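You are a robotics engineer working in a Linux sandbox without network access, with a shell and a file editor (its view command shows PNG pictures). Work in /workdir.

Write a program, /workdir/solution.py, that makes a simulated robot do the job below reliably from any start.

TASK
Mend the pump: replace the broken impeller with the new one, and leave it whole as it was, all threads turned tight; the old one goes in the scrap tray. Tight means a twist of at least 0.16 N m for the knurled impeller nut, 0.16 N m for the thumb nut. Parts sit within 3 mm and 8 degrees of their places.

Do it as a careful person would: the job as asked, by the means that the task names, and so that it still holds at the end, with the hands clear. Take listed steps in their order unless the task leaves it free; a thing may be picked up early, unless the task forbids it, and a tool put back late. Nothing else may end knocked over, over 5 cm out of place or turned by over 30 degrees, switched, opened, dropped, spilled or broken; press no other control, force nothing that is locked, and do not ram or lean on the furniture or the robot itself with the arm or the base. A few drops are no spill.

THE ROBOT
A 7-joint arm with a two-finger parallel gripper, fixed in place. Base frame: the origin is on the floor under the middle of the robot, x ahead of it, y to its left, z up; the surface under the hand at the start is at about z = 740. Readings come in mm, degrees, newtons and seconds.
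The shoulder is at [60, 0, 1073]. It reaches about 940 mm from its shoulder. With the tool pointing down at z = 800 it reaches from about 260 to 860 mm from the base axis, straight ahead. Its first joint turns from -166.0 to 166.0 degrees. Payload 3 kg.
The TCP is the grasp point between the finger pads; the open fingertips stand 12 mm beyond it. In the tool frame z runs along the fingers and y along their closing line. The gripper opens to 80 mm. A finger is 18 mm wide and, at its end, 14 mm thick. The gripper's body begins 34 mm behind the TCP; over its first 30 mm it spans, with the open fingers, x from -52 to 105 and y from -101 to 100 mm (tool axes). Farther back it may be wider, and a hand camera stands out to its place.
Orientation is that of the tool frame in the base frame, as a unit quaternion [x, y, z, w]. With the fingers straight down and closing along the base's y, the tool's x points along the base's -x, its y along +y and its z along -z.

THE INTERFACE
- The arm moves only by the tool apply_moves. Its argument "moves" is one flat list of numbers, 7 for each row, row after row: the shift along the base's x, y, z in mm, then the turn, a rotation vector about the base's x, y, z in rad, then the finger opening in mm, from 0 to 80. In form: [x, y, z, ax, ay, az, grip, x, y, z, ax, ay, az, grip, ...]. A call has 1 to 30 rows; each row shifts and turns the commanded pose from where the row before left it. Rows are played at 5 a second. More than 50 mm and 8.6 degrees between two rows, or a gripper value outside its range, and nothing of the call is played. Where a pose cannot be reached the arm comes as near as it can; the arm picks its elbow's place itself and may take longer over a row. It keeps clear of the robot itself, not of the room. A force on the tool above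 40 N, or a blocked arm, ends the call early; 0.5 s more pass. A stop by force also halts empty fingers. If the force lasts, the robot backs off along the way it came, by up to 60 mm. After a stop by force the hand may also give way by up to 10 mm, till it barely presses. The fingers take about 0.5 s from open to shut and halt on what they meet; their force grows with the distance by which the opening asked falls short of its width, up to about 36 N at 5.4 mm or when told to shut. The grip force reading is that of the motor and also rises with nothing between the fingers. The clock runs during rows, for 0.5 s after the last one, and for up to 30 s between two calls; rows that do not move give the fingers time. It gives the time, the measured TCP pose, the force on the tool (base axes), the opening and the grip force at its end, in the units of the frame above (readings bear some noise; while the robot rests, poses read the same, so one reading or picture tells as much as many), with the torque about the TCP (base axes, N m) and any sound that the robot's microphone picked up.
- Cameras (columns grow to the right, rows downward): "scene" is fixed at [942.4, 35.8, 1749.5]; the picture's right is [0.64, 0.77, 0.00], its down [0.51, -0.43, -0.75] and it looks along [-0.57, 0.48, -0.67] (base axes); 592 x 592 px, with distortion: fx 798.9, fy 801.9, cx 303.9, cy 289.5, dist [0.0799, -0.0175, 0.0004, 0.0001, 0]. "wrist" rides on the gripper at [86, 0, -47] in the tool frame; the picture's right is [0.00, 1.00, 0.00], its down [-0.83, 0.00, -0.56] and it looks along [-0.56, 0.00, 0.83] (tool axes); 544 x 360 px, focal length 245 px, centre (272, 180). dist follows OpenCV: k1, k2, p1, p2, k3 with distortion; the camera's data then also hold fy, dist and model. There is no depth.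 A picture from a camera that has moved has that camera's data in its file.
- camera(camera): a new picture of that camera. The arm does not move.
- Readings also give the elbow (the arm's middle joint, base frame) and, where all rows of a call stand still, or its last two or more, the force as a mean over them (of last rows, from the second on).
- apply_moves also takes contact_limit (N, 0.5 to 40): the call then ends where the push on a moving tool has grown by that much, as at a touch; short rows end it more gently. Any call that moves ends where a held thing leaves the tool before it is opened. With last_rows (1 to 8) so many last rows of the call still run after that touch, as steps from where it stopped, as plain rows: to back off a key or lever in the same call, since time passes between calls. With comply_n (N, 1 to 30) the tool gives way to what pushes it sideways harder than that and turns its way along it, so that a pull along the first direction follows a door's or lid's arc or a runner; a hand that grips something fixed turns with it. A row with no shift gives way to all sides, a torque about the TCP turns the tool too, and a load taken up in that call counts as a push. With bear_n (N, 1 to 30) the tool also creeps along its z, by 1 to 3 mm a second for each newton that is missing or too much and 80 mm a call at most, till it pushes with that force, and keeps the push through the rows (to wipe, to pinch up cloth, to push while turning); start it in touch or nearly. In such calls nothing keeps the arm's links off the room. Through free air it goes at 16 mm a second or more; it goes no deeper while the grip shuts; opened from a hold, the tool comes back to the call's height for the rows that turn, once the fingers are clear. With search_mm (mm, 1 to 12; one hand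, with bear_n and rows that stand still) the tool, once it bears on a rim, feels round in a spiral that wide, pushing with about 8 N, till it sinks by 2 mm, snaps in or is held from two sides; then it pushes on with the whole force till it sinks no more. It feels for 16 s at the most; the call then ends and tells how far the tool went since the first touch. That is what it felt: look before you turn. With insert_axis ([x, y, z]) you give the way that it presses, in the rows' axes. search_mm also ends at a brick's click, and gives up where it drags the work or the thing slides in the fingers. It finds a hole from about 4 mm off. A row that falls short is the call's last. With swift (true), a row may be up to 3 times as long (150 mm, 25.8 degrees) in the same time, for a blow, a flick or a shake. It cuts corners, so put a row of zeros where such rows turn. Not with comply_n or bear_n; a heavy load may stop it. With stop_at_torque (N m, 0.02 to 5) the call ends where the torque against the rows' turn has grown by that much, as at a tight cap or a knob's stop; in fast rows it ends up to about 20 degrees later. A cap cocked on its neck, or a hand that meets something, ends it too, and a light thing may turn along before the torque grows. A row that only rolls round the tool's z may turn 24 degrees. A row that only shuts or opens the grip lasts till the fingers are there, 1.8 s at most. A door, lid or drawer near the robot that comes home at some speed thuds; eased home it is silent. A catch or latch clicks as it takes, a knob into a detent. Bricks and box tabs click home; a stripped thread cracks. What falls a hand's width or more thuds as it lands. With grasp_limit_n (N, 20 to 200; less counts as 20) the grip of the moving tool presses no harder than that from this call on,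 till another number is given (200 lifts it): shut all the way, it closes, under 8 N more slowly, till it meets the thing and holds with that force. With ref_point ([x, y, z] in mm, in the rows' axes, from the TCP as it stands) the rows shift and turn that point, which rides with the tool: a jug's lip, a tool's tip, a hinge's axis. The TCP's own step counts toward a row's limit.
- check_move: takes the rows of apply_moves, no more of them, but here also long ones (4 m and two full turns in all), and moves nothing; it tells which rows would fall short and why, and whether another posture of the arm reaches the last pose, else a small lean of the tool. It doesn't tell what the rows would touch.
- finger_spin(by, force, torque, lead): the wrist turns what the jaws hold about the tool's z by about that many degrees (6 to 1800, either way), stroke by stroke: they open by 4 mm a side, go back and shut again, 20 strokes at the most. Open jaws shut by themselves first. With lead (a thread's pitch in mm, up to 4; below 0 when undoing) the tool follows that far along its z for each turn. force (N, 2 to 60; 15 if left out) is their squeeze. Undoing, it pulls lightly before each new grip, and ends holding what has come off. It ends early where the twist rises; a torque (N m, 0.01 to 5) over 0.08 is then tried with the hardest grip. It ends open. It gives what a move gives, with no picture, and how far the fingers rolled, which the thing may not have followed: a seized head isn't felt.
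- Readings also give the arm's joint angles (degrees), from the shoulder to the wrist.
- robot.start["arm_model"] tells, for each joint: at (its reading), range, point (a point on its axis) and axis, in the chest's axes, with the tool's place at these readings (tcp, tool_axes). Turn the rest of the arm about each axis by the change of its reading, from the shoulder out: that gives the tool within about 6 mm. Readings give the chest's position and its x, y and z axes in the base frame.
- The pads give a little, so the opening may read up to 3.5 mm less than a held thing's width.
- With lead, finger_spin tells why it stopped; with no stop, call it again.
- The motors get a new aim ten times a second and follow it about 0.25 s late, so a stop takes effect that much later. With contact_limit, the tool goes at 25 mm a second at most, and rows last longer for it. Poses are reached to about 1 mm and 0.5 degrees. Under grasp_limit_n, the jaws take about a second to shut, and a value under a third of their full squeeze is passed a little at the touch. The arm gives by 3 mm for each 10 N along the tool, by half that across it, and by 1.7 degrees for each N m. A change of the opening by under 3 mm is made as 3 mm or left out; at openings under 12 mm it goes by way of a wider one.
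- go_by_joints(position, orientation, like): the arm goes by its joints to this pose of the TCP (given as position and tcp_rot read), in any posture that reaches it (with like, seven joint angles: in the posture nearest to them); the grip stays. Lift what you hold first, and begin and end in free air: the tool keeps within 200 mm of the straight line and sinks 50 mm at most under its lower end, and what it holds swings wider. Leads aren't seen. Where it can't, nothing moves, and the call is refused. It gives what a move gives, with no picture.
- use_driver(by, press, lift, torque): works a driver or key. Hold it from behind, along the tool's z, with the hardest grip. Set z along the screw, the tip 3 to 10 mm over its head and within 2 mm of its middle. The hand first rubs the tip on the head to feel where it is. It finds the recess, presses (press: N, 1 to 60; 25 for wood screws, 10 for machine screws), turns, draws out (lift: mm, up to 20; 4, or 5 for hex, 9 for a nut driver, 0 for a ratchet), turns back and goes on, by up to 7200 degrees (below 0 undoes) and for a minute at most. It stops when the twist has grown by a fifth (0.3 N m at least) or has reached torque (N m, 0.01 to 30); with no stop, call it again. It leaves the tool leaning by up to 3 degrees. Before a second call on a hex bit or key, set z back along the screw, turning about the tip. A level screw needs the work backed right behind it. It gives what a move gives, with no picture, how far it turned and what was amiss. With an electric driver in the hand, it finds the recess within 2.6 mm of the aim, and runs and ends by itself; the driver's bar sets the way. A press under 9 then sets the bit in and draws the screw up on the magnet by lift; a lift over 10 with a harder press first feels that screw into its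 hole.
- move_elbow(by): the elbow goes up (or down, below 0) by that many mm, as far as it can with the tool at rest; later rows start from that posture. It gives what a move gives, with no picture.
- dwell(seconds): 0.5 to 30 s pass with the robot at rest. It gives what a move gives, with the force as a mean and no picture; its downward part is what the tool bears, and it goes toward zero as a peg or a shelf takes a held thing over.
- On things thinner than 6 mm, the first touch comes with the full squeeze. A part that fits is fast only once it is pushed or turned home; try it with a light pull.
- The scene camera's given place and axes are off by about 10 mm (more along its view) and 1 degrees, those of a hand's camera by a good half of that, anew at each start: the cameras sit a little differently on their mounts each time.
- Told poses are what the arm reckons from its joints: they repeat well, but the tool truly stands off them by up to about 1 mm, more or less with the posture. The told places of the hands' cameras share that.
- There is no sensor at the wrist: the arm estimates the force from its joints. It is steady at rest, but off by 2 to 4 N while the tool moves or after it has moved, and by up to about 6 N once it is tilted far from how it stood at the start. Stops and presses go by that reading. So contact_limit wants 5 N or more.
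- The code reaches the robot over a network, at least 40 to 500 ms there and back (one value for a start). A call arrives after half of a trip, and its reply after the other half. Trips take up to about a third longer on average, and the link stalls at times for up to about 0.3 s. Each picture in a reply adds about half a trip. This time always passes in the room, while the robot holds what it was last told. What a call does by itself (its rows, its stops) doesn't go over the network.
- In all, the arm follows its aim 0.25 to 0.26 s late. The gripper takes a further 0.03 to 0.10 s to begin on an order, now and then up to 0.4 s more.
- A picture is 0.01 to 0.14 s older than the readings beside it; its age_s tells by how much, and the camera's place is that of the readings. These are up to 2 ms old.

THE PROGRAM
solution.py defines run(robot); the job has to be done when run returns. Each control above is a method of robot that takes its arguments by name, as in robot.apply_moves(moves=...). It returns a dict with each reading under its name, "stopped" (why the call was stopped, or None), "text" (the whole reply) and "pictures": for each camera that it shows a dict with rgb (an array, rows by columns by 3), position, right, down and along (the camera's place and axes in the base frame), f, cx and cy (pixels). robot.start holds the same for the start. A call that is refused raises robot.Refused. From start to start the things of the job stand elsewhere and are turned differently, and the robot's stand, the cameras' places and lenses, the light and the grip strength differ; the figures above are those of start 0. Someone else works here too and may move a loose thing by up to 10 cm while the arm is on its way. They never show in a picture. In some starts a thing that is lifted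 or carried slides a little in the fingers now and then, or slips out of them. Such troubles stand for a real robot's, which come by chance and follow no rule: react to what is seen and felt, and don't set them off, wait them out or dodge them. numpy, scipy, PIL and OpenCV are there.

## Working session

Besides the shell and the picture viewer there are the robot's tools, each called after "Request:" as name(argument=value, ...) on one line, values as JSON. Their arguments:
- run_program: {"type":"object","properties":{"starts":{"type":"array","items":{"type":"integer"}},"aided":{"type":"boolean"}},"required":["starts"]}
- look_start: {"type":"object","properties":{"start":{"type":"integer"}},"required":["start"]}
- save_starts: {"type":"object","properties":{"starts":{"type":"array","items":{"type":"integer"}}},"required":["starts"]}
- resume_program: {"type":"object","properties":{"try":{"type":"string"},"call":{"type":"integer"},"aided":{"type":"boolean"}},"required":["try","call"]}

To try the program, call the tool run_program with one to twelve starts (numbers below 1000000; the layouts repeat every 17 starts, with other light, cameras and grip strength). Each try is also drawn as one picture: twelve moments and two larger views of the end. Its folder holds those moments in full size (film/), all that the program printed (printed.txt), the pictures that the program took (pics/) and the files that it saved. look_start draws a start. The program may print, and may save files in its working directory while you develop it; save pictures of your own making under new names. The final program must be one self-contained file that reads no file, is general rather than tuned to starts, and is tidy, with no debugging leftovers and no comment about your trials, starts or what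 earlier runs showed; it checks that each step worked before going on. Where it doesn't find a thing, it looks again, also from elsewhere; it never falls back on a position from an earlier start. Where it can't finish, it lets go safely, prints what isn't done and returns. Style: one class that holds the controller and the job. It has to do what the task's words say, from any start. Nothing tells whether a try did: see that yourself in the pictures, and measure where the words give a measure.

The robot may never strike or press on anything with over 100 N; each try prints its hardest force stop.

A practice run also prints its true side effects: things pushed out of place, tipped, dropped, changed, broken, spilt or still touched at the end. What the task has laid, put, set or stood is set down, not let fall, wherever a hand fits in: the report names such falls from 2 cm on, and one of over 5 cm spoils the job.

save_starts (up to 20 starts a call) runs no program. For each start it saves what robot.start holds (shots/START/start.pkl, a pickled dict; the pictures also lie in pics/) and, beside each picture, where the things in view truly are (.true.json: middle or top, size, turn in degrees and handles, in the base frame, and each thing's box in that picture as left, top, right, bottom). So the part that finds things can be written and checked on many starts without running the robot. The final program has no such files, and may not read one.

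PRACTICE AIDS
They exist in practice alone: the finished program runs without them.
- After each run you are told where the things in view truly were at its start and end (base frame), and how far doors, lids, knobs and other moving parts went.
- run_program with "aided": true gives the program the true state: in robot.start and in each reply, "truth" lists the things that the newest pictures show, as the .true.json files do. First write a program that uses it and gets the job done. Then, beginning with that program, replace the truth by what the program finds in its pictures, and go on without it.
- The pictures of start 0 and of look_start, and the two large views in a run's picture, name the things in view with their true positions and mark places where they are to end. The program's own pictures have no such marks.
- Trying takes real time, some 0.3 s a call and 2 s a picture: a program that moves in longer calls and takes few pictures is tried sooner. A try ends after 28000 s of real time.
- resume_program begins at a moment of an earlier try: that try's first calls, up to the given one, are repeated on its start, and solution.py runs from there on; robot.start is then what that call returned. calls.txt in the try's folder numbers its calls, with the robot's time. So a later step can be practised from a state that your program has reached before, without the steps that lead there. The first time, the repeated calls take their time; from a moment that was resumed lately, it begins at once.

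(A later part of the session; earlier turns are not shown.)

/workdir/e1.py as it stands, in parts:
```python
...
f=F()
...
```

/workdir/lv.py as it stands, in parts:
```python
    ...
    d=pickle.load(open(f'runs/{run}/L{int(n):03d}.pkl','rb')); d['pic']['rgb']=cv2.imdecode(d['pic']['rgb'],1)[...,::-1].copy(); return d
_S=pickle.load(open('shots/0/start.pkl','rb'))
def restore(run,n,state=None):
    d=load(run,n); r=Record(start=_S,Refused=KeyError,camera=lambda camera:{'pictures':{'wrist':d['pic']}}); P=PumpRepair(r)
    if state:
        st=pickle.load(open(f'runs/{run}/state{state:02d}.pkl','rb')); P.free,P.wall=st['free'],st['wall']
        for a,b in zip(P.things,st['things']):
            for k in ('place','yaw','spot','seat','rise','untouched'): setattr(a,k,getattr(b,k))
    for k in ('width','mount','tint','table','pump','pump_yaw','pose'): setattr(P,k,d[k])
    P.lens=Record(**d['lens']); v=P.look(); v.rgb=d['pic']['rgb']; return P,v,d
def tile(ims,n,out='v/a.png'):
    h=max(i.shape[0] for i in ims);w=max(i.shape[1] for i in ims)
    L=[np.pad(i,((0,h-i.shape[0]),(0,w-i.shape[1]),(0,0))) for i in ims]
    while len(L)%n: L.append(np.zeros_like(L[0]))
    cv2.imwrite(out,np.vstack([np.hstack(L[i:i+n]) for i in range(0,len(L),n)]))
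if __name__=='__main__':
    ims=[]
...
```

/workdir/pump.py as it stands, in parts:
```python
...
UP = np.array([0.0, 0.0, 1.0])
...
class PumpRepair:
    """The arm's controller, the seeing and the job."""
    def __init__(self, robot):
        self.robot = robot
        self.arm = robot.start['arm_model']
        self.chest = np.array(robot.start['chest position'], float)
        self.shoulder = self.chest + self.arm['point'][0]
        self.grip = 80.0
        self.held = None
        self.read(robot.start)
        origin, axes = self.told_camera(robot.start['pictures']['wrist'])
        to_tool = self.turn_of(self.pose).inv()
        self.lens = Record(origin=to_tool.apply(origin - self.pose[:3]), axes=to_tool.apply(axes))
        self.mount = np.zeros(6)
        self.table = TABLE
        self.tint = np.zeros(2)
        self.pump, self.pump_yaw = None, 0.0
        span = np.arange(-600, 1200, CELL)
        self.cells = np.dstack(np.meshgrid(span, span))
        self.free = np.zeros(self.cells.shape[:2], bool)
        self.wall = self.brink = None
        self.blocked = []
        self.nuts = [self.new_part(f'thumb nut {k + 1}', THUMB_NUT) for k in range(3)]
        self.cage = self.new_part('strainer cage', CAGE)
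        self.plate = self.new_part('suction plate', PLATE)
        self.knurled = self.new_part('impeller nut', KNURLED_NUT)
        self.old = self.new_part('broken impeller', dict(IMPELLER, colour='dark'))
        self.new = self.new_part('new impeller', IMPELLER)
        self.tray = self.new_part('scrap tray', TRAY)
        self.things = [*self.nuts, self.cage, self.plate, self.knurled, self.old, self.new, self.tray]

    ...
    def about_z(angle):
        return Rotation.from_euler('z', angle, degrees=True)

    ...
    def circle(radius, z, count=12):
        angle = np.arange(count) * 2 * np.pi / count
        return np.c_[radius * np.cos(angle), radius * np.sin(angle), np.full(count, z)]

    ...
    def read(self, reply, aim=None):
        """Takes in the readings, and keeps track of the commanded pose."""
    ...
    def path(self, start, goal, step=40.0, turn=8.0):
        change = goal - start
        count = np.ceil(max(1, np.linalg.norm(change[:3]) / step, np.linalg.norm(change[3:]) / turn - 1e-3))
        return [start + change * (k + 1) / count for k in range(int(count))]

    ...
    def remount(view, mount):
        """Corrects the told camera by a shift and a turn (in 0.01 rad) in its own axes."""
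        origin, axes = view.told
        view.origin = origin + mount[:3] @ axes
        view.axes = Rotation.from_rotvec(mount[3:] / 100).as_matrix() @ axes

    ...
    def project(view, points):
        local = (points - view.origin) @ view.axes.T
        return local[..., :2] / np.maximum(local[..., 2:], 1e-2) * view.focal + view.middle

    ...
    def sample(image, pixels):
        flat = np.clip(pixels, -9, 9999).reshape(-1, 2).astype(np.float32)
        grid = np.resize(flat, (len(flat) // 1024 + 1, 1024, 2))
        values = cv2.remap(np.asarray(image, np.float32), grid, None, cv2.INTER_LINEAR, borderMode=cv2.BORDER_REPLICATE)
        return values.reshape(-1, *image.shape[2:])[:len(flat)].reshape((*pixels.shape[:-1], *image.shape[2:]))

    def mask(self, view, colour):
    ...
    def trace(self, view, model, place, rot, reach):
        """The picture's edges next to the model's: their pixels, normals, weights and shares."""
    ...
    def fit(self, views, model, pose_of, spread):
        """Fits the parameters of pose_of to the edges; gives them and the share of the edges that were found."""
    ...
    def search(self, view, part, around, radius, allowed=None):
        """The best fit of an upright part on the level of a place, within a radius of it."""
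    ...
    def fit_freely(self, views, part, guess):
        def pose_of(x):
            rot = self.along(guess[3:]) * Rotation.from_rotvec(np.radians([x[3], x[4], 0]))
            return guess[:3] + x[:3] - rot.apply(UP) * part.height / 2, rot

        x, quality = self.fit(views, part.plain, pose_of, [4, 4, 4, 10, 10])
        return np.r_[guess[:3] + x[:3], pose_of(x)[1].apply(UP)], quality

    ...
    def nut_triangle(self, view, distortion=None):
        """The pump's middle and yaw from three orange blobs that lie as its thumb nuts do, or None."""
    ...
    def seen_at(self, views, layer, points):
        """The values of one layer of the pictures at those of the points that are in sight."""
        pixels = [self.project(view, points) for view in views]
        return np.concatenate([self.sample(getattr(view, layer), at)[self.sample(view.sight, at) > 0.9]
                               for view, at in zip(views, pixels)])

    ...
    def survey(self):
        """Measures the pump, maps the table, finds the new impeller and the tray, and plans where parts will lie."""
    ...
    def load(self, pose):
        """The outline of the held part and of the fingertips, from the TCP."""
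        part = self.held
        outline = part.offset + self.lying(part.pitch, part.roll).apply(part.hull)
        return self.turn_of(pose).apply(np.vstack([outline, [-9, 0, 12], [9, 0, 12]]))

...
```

View /workdir/v/a.png

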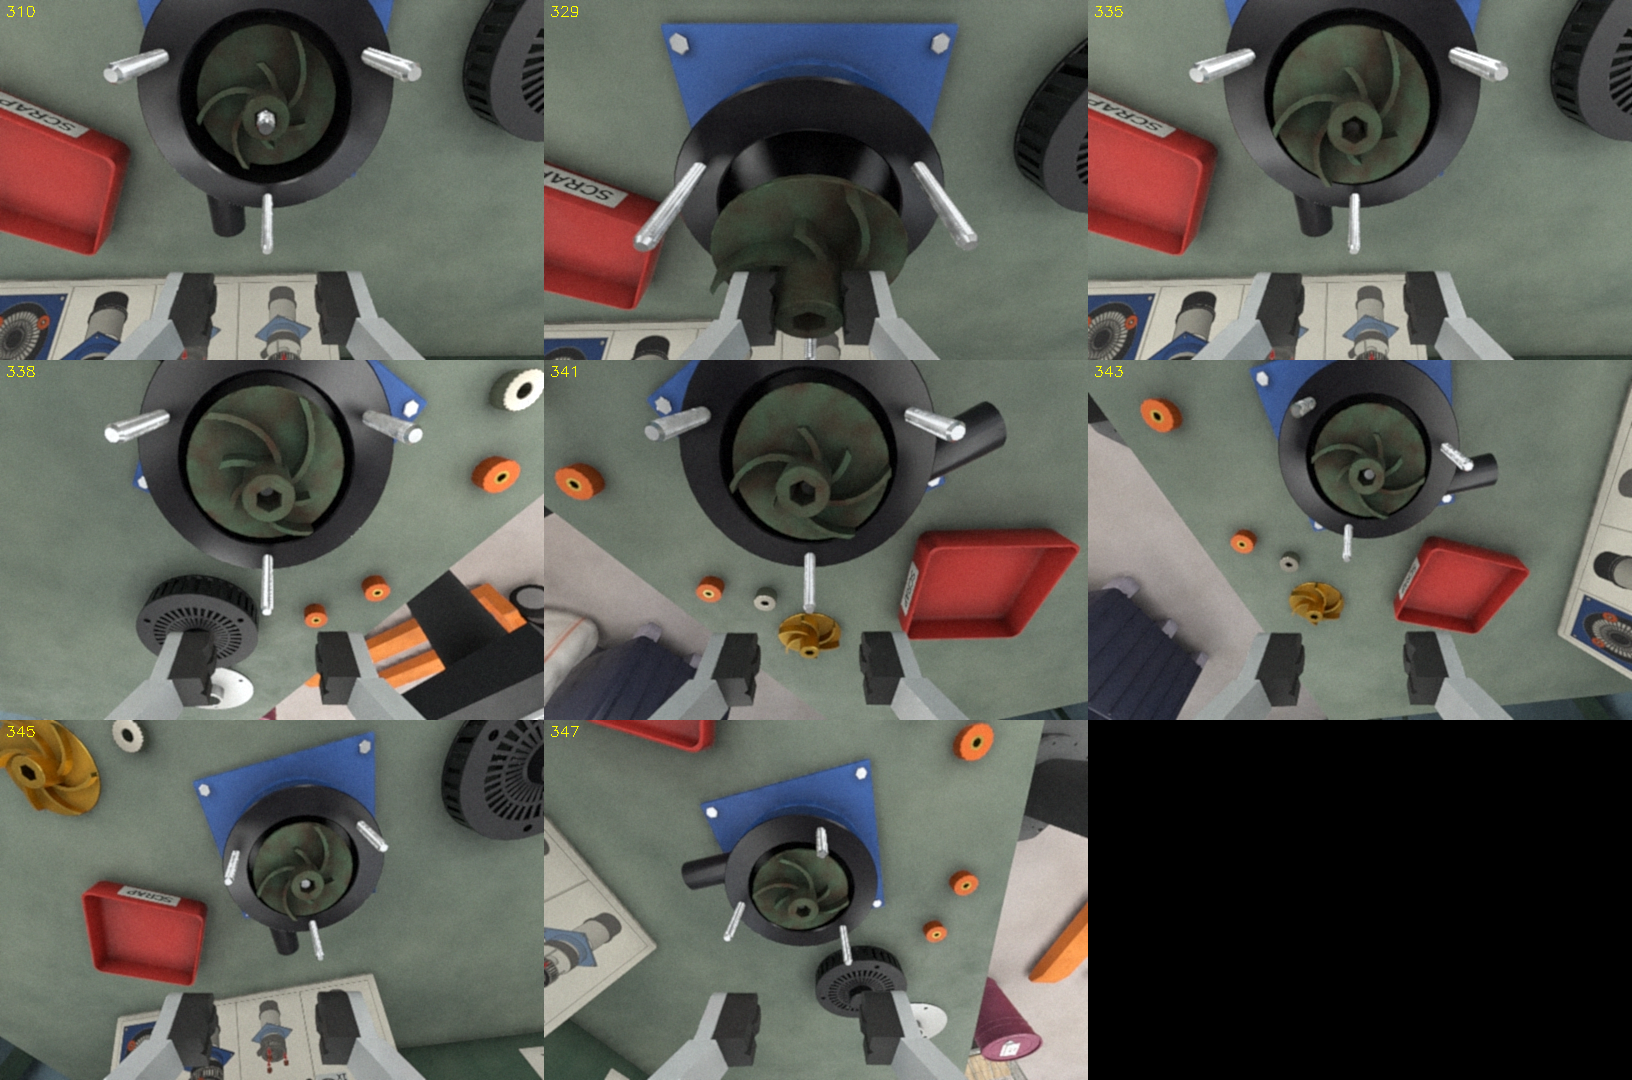

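```bash
cd /workdir && cat > t11.py <<'P'
import pickle,json,glob,cv2,numpy as np
from pump import *
from lv import tile
S=pickle.load(open('shots/0/start.pkl','rb'))
def replay(run):
    files=sorted(glob.glob(f'runs/{run}/pics/*_wrist.png'))
    def pic(f):
        d=json.load(open(f[:-4]+'.json')); d['rgb']=cv2.imread(f)[...,::-1].copy(); return d
    cur={}
    P=PumpRepair(Record(start=dict(S,pictures=dict(wrist=S['pictures']['wrist'])),Refused=KeyError,camera=lambda camera:{'pictures':{'wrist':cur['p']}}))
    def view(f,width=80):
        cur['p']=pic(f); P.width=width; v=P.look(); v.rgb=cur['p']['rgb']; return v
    return P,files,view
def surveyed(run):
    P,files,view=replay(run)
    it=iter(files[[os.path.basename(f)[:3] for f in files].index('000')+1:] if os.path.basename(files[0])[:3]=='000' else files)
    real=P.look
    P.travel=P.move=lambda *a:None
    def spot():
        P.pump,P.pump_yaw=P.nut_triangle(P.look())
    def look():
        P.look=real; v=view(next(it)); P.look=look; return v
    P.look=look; P.spot_pump=spot; P.survey(); P.look=real
    return P,files,view
import os
if __name__=='__main__':
    P,files,view=surveyed('055_start122'); print(P.pump,P.pump_yaw,P.mount,P.tint)
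    ims=[]
    for n in (310,335,338,341,343,345):
        v=view(f'runs/055_start122/pics/{n}_wrist.png',36); part=P.old
        place=part.seat+(0 if n==310 else 19)*UP
        x,q=P.fit([v],part.plain,lambda x:(place+x,P.about_z(0)),[1,1,2])
        face=P.project(v,place+x+P.circle(*part.face)); m=P.mask(v,'dark')
        bare=np.linalg.norm(v.chroma-P.tint,axis=-1)<0.055; usual=np.median(v.value[bare])
        print(n,x.round(1),round(q,2),'shown',P.sample(m,face).mean().round(2),'val/usual',np.sort(P.sample(v.value,face)/usual).round(2),'sat',P.sample(v.saturation,face).mean().round(2))
        im=v.rgb[...,::-1].copy(); im[m,0]=255; ims.append(im)
    tile(ims,3)
P
ls runs/055_start122/pics | head -8; python3 t11.py
```

```text
000_scene.json
000_scene.png
000_wrist.json
000_wrist.png
001_scene.json
001_scene.png
004_wrist.json
004_wrist.png
[200.21266175 715.09728589 739.98271424] 0.08844162329720007 [ 2.24287034  1.05496746  7.42400635 -0.96038788 -0.83621791 -0.37149111] [0.0852237  0.10170639]
310 [0.2 0.  0.5] 0.79 shown 1.0 val/usual [0.27 0.31 0.39 0.41 0.43 0.46 0.47 0.47 0.48 0.49 0.52 0.53] sat 0.19
335 [0.5 0.  0.4] 0.43 shown 1.0 val/usual [0.28 0.33 0.33 0.51 0.53 0.62 0.63 0.64 0.65 0.72 0.73 0.74] sat 0.2
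338 [-0.1  0.4  0.6] 0.48 shown 1.0 val/usual [0.27 0.38 0.57 0.6  0.62 0.62 0.66 0.66 0.66 0.68 0.73 0.75] sat 0.19
341 [ 0.3  0.4 -0.7] 0.43 shown 1.0 val/usual [0.27 0.31 0.33 0.45 0.53 0.56 0.56 0.61 0.63 0.63 0.69 0.72] sat 0.2
343 [-0.4  0.4  0.9] 0.62 shown 1.0 val/usual [0.35 0.37 0.44 0.5  0.55 0.57 0.63 0.64 0.65 0.7  0.73 0.75] sat 0.2
345 [ 0.2 -0.8  0.4] 0.46 shown 1.0 val/usual [0.31 0.38 0.5  0.57 0.58 0.6  0.61 0.66 0.68 0.75 0.76 0.78] sat 0.19
```

```bash
cd /workdir && cat > t12.py <<'P'
from t11 import *
P,files,view=surveyed('055_start122'); ims=[]
for n in (310,335,338,341,343,345):
    v=view(f'runs/055_start122/pics/{n}_wrist.png',36); part=P.old
    place=part.seat+(0 if n==310 else 19)*UP; rot=P.about_z(0)
    x,q=P.fit([v],part.plain,lambda x:(place+x,rot),[1,1,2])
    found,normal,w,share=P.trace(v,part.plain,place+x,rot,1.5)
    px=P.project(v,place+x+part.plain[:,:3]); miss=((px-found)*normal).sum(-1)
    c=P.project(v,place).astype(int); K=2.6; o=c-100
    im=cv2.resize(np.pad(v.rgb[...,::-1],((100,100),(100,100),(0,0)))[o[1]+100:o[1]+300,o[0]+100:o[0]+300],None,fx=K,fy=K,interpolation=cv2.INTER_CUBIC)
    im=np.clip(im*2.0,0,255).astype(np.uint8)
    for p,s,ww,m in zip(px,share,w,miss):
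        if s>0: cv2.circle(im,tuple(((p-o+.5)*K).astype(int)),2,(0,255,0) if ww>0.6 and abs(m)<0.9 else (0,255,255) if ww>0 and abs(m)<0.9 else (0,0,255),-1)
    g=np.r_[place+13.5*UP,UP]; g,q2=P.fit_freely([v],part,g)
    print(n,round(q,2),'free',round(q2,2),(g[:3]-place-13.5*UP).round(1),np.degrees(g[3:5]).round(1))
    ims.append(im)
tile(ims,3)
P
python3 t12.py
```

```text
310 0.79 free 0.86 [ 0.  -0.1  0.2] [-0.5 -0.6]
335 0.43 free 0.95 [-0.3 -1.3  0.6] [-2.9 -5.6]
338 0.48 free 0.93 [-0.3 -0.7  0.6] [-2.6 -4.8]
341 0.43 free 0.88 [-0.6 -0.9  0.7] [-3.2 -4.9]
343 0.62 free 0.96 [-1.1 -0.9  1.4] [-3.3 -5. ]
345 0.46 free 0.93 [-0.4 -1.7  0.6] [-2.5 -5.3]
```

View /workdir/v/a.png

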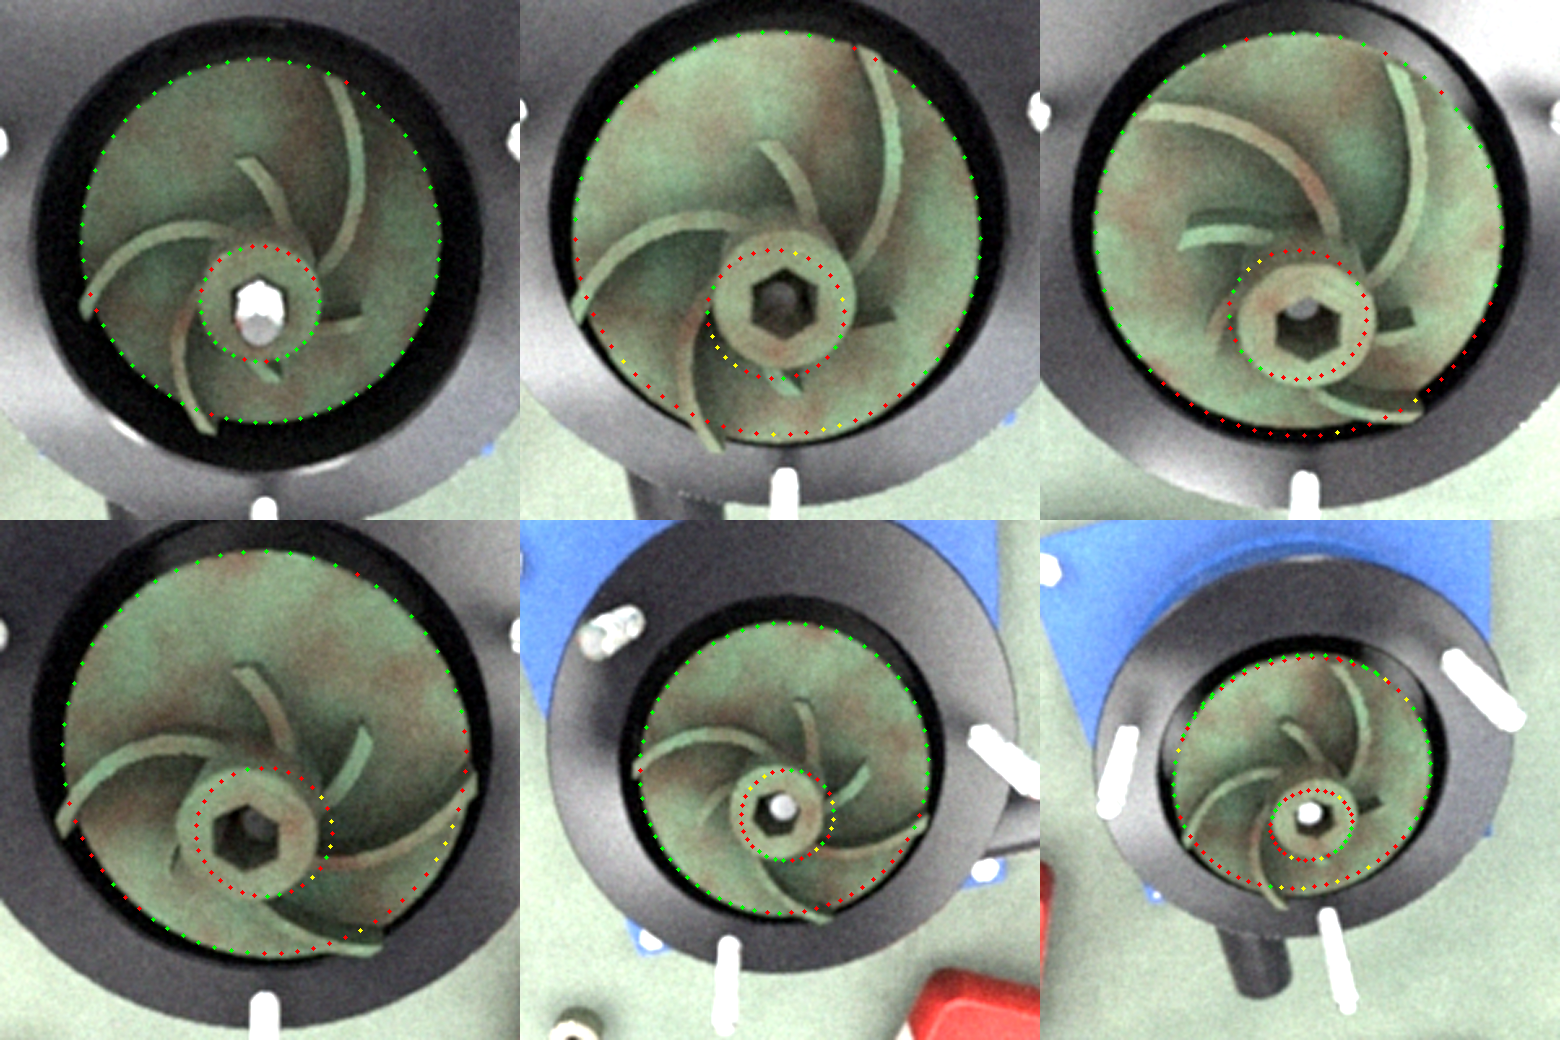

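```bash
cd /workdir && cat > t13.py <<'P'
import re,glob,numpy as np
from lv import *
seen=set()
for d in sorted(glob.glob('runs/0[45][0-9]_start*/log.txt')):
    run=d.split('/')[1]; s=run.split('start')[1]
    m=re.search(r'LOOK (\d+) [^\n]*\n *seat broken impeller True',open(d).read())
    if not m or s in seen or not glob.glob(f'runs/{run}/L001.pkl'): continue
    seen.add(s)
    P,v,_=restore(run,m[1])
    ring=lambda v,rs,z:P.seen_at([v],'chroma',P.pump+np.vstack([P.circle(r,z,48) for r in rs]))[:,1]
    imp=ring(v,(20,26,32),50); cas=ring(v,(48,60),66)
    vs=[restore(run,n)[1] for n in (1,2,3,4)]
    for w in vs: P.remount(w,P.mount)
    cage=np.median(P.seen_at(vs,'chroma',P.pump+P.circle(10,112))[:,1])
    print(run,'tint %.2f cage %.2f'%(P.tint[1],cage),'imp-cage',(np.percentile(imp,[5,50,95])-cage).round(2),'casing-cage',(np.percentile(cas,[5,50,95])-cage).round(2))
P
python3 t13.py; cat t8.py | head -40
```

```text
040_start4 tint 0.09 cage -0.01 imp-cage [0.16 0.19 0.22] casing-cage [-0.05 -0.01  0.  ]
040_start6 tint 0.06 cage -0.05 imp-cage [0.17 0.2  0.22] casing-cage [-0.06 -0.    0.01]
041_start1 tint 0.06 cage -0.05 imp-cage [0.16 0.19 0.23] casing-cage [-0.06 -0.01  0.01]
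041_start15 tint 0.11 cage -0.00 imp-cage [0.18 0.2  0.23] casing-cage [-0.05 -0.02  0.01]
041_start3 tint 0.07 cage -0.04 imp-cage [0.16 0.19 0.21] casing-cage [-0.07  0.01  0.02]
041_start7 tint 0.06 cage -0.04 imp-cage [0.16 0.18 0.21] casing-cage [-0.06 -0.02  0.02]
041_start9 tint 0.05 cage -0.06 imp-cage [0.17 0.19 0.22] casing-cage [-0.06  0.    0.02]
042_start23 tint 0.10 cage -0.02 imp-cage [0.17 0.21 0.23] casing-cage [-0.04 -0.01  0.02]
042_start27 tint 0.11 cage 0.01 imp-cage [0.16 0.19 0.22] casing-cage [-0.09 -0.01  0.04]
042_start28 tint 0.02 cage -0.08 imp-cage [0.16 0.19 0.21] casing-cage [-0.06 -0.01  0.  ]
042_start31 tint 0.09 cage -0.02 imp-cage [0.16 0.19 0.21] casing-cage [-0.04 -0.01  0.03]
042_start32 tint 0.13 cage 0.01 imp-cage [0.18 0.21 0.23] casing-cage [-0.05 -0.03 -0.01]
042_start33 tint 0.04 cage -0.07 imp-cage [0.16 0.19 0.22] casing-cage [-0.06 -0.02  0.  ]
042_start34 tint 0.09 cage -0.03 imp-cage [0.18 0.21 0.23] casing-cage [-0.05 -0.02 -0.  ]
042_start36 tint 0.08 cage -0.02 imp-cage [0.16 0.19 0.21] casing-cage [-0.07 -0.    0.02]
042_start38 tint 0.04 cage -0.08 imp-cage [0.16 0.19 0.21] casing-cage [-0.06 -0.02 -0.01]
042_start39 tint 0.05 cage -0.06 imp-cage [0.16 0.19 0.22] casing-cage [-0.05 -0.01  0.01]
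042_start42 tint 0.07 cage -0.05 imp-cage [0.18 0.2  0.22] casing-cage [-0.06 -0.02  0.01]
042_start46 tint 0.10 cage -0.02 imp-cage [0.19 0.21 0.23] casing-cage [-0.06 -0.03  0.01]
052_start102 tint 0.11 cage -0.00 imp-cage [0.18 0.2  0.23] casing-cage [-0.05 -0.02  0.01]
052_start103 tint 0.08 cage -0.04 imp-cage [0.17 0.2  0.22] casing-cage [-0.06 -0.03  0.  ]
052_start105 tint 0.03 cage -0.08 imp-cage [0.17 0.19 0.22] casing-cage [-0.06  0.02  0.04]
052_start107 tint 0.08 cage -0.03 imp-cage [0.17 0.2  0.22] casing-cage [-0.06 -0.01  0.01]
053_start26 tint 0.13 cage 0.01 imp-cage [0.19 0.21 0.24] casing-cage [-0.06 -0.02  0.01]
053_start29 tint 0.08 cage -0.03 imp-cage [0.18 0.19 0.22] casing-cage [-0.06 -0.01  0.  ]
054_start40 tint 0.07 cage -0.04 imp-cage [0.17 0.19 0.22] casing-cage [-0.05 -0.01  0.01]
054_start44 tint 0.10 cage -0.00 imp-cage [0.17 0.2  0.22] casing-cage [-0.05 -0.01  0.01]
from lv import *
import sys,time,glob,re
from multiprocessing import Pool
import pump
def setup(run,L,name):
    log=open(f'runs/{run}/log.txt').read()
    i=log.index('LOOK %d '%L); k=int(re.findall(r'STEP (\d+)',log[:i])[-1])
    P,v,d=restore(run,L,k); views=[]; truths=[]
    st=pickle.load(open(f'runs/{run}/state{k:02d}.pkl','rb')); P.brink=st['brink']
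    for j in range(4):
        Q,v,d=restore(run,L+j); views.append(v); truths+=d['truth']
    part=[t for t in P.things if t.name==name][0]
    key={'impeller nut':'knurled'}.get(name,name.rstrip(' 123'))
    ts=[t for t in truths if key in t['name'] and t.get('centre')]
    m=re.findall(r'>look_round .* (\[.*\]) (\d+) \d+',log[:i])[-1]
    return P,part,views,ts,np.array(eval(m[0])),int(m[1])
def one(a):
    P,part,views,ts,around,radius=setup(*a); rec=[]
    base=P.fit_freely
    def ff(v,p,g):
        r=base(v,p,g); rec.append(r); return r
    P.fit_freely=ff; lk=P.likeness; cols=[]
    def like(v,m,p,g,s):
        r=lk(v,m,p,g,s)
        if len(g)==1: cols.append(r[0])
        return r
    P.likeness=like
    t0=time.time(); ok=P.scan(views,part,around,radius)
    out=[(min([np.linalg.norm(g[:3]-t['centre']) for t in ts] or [999]),q,c,g[2]-P.table) for (g,q),c in zip(rec[1::2],cols)]
    out.sort(key=lambda o:-o[1]-0.3*o[2])
    return '%s %s '%(a,ok)+' | '.join('e%.0f q%.2f c%.2f z%.0f'%o for o in out[:3])+' %.0fs'%(time.time()-t0)
if __name__=='__main__':
    C=[('040_start1',L,'impeller nut') for L in (74,78,82,86,90,94,106,114,398,418,446)]+[('040_start4',L,'impeller nut') for L in (66,74,78,82)]+[('040_start6',L,'impeller nut') for L in (66,107,111,115,152,156)]
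    with Pool(2) as p:
        for r in p.map(one,C,1): print(r)
```

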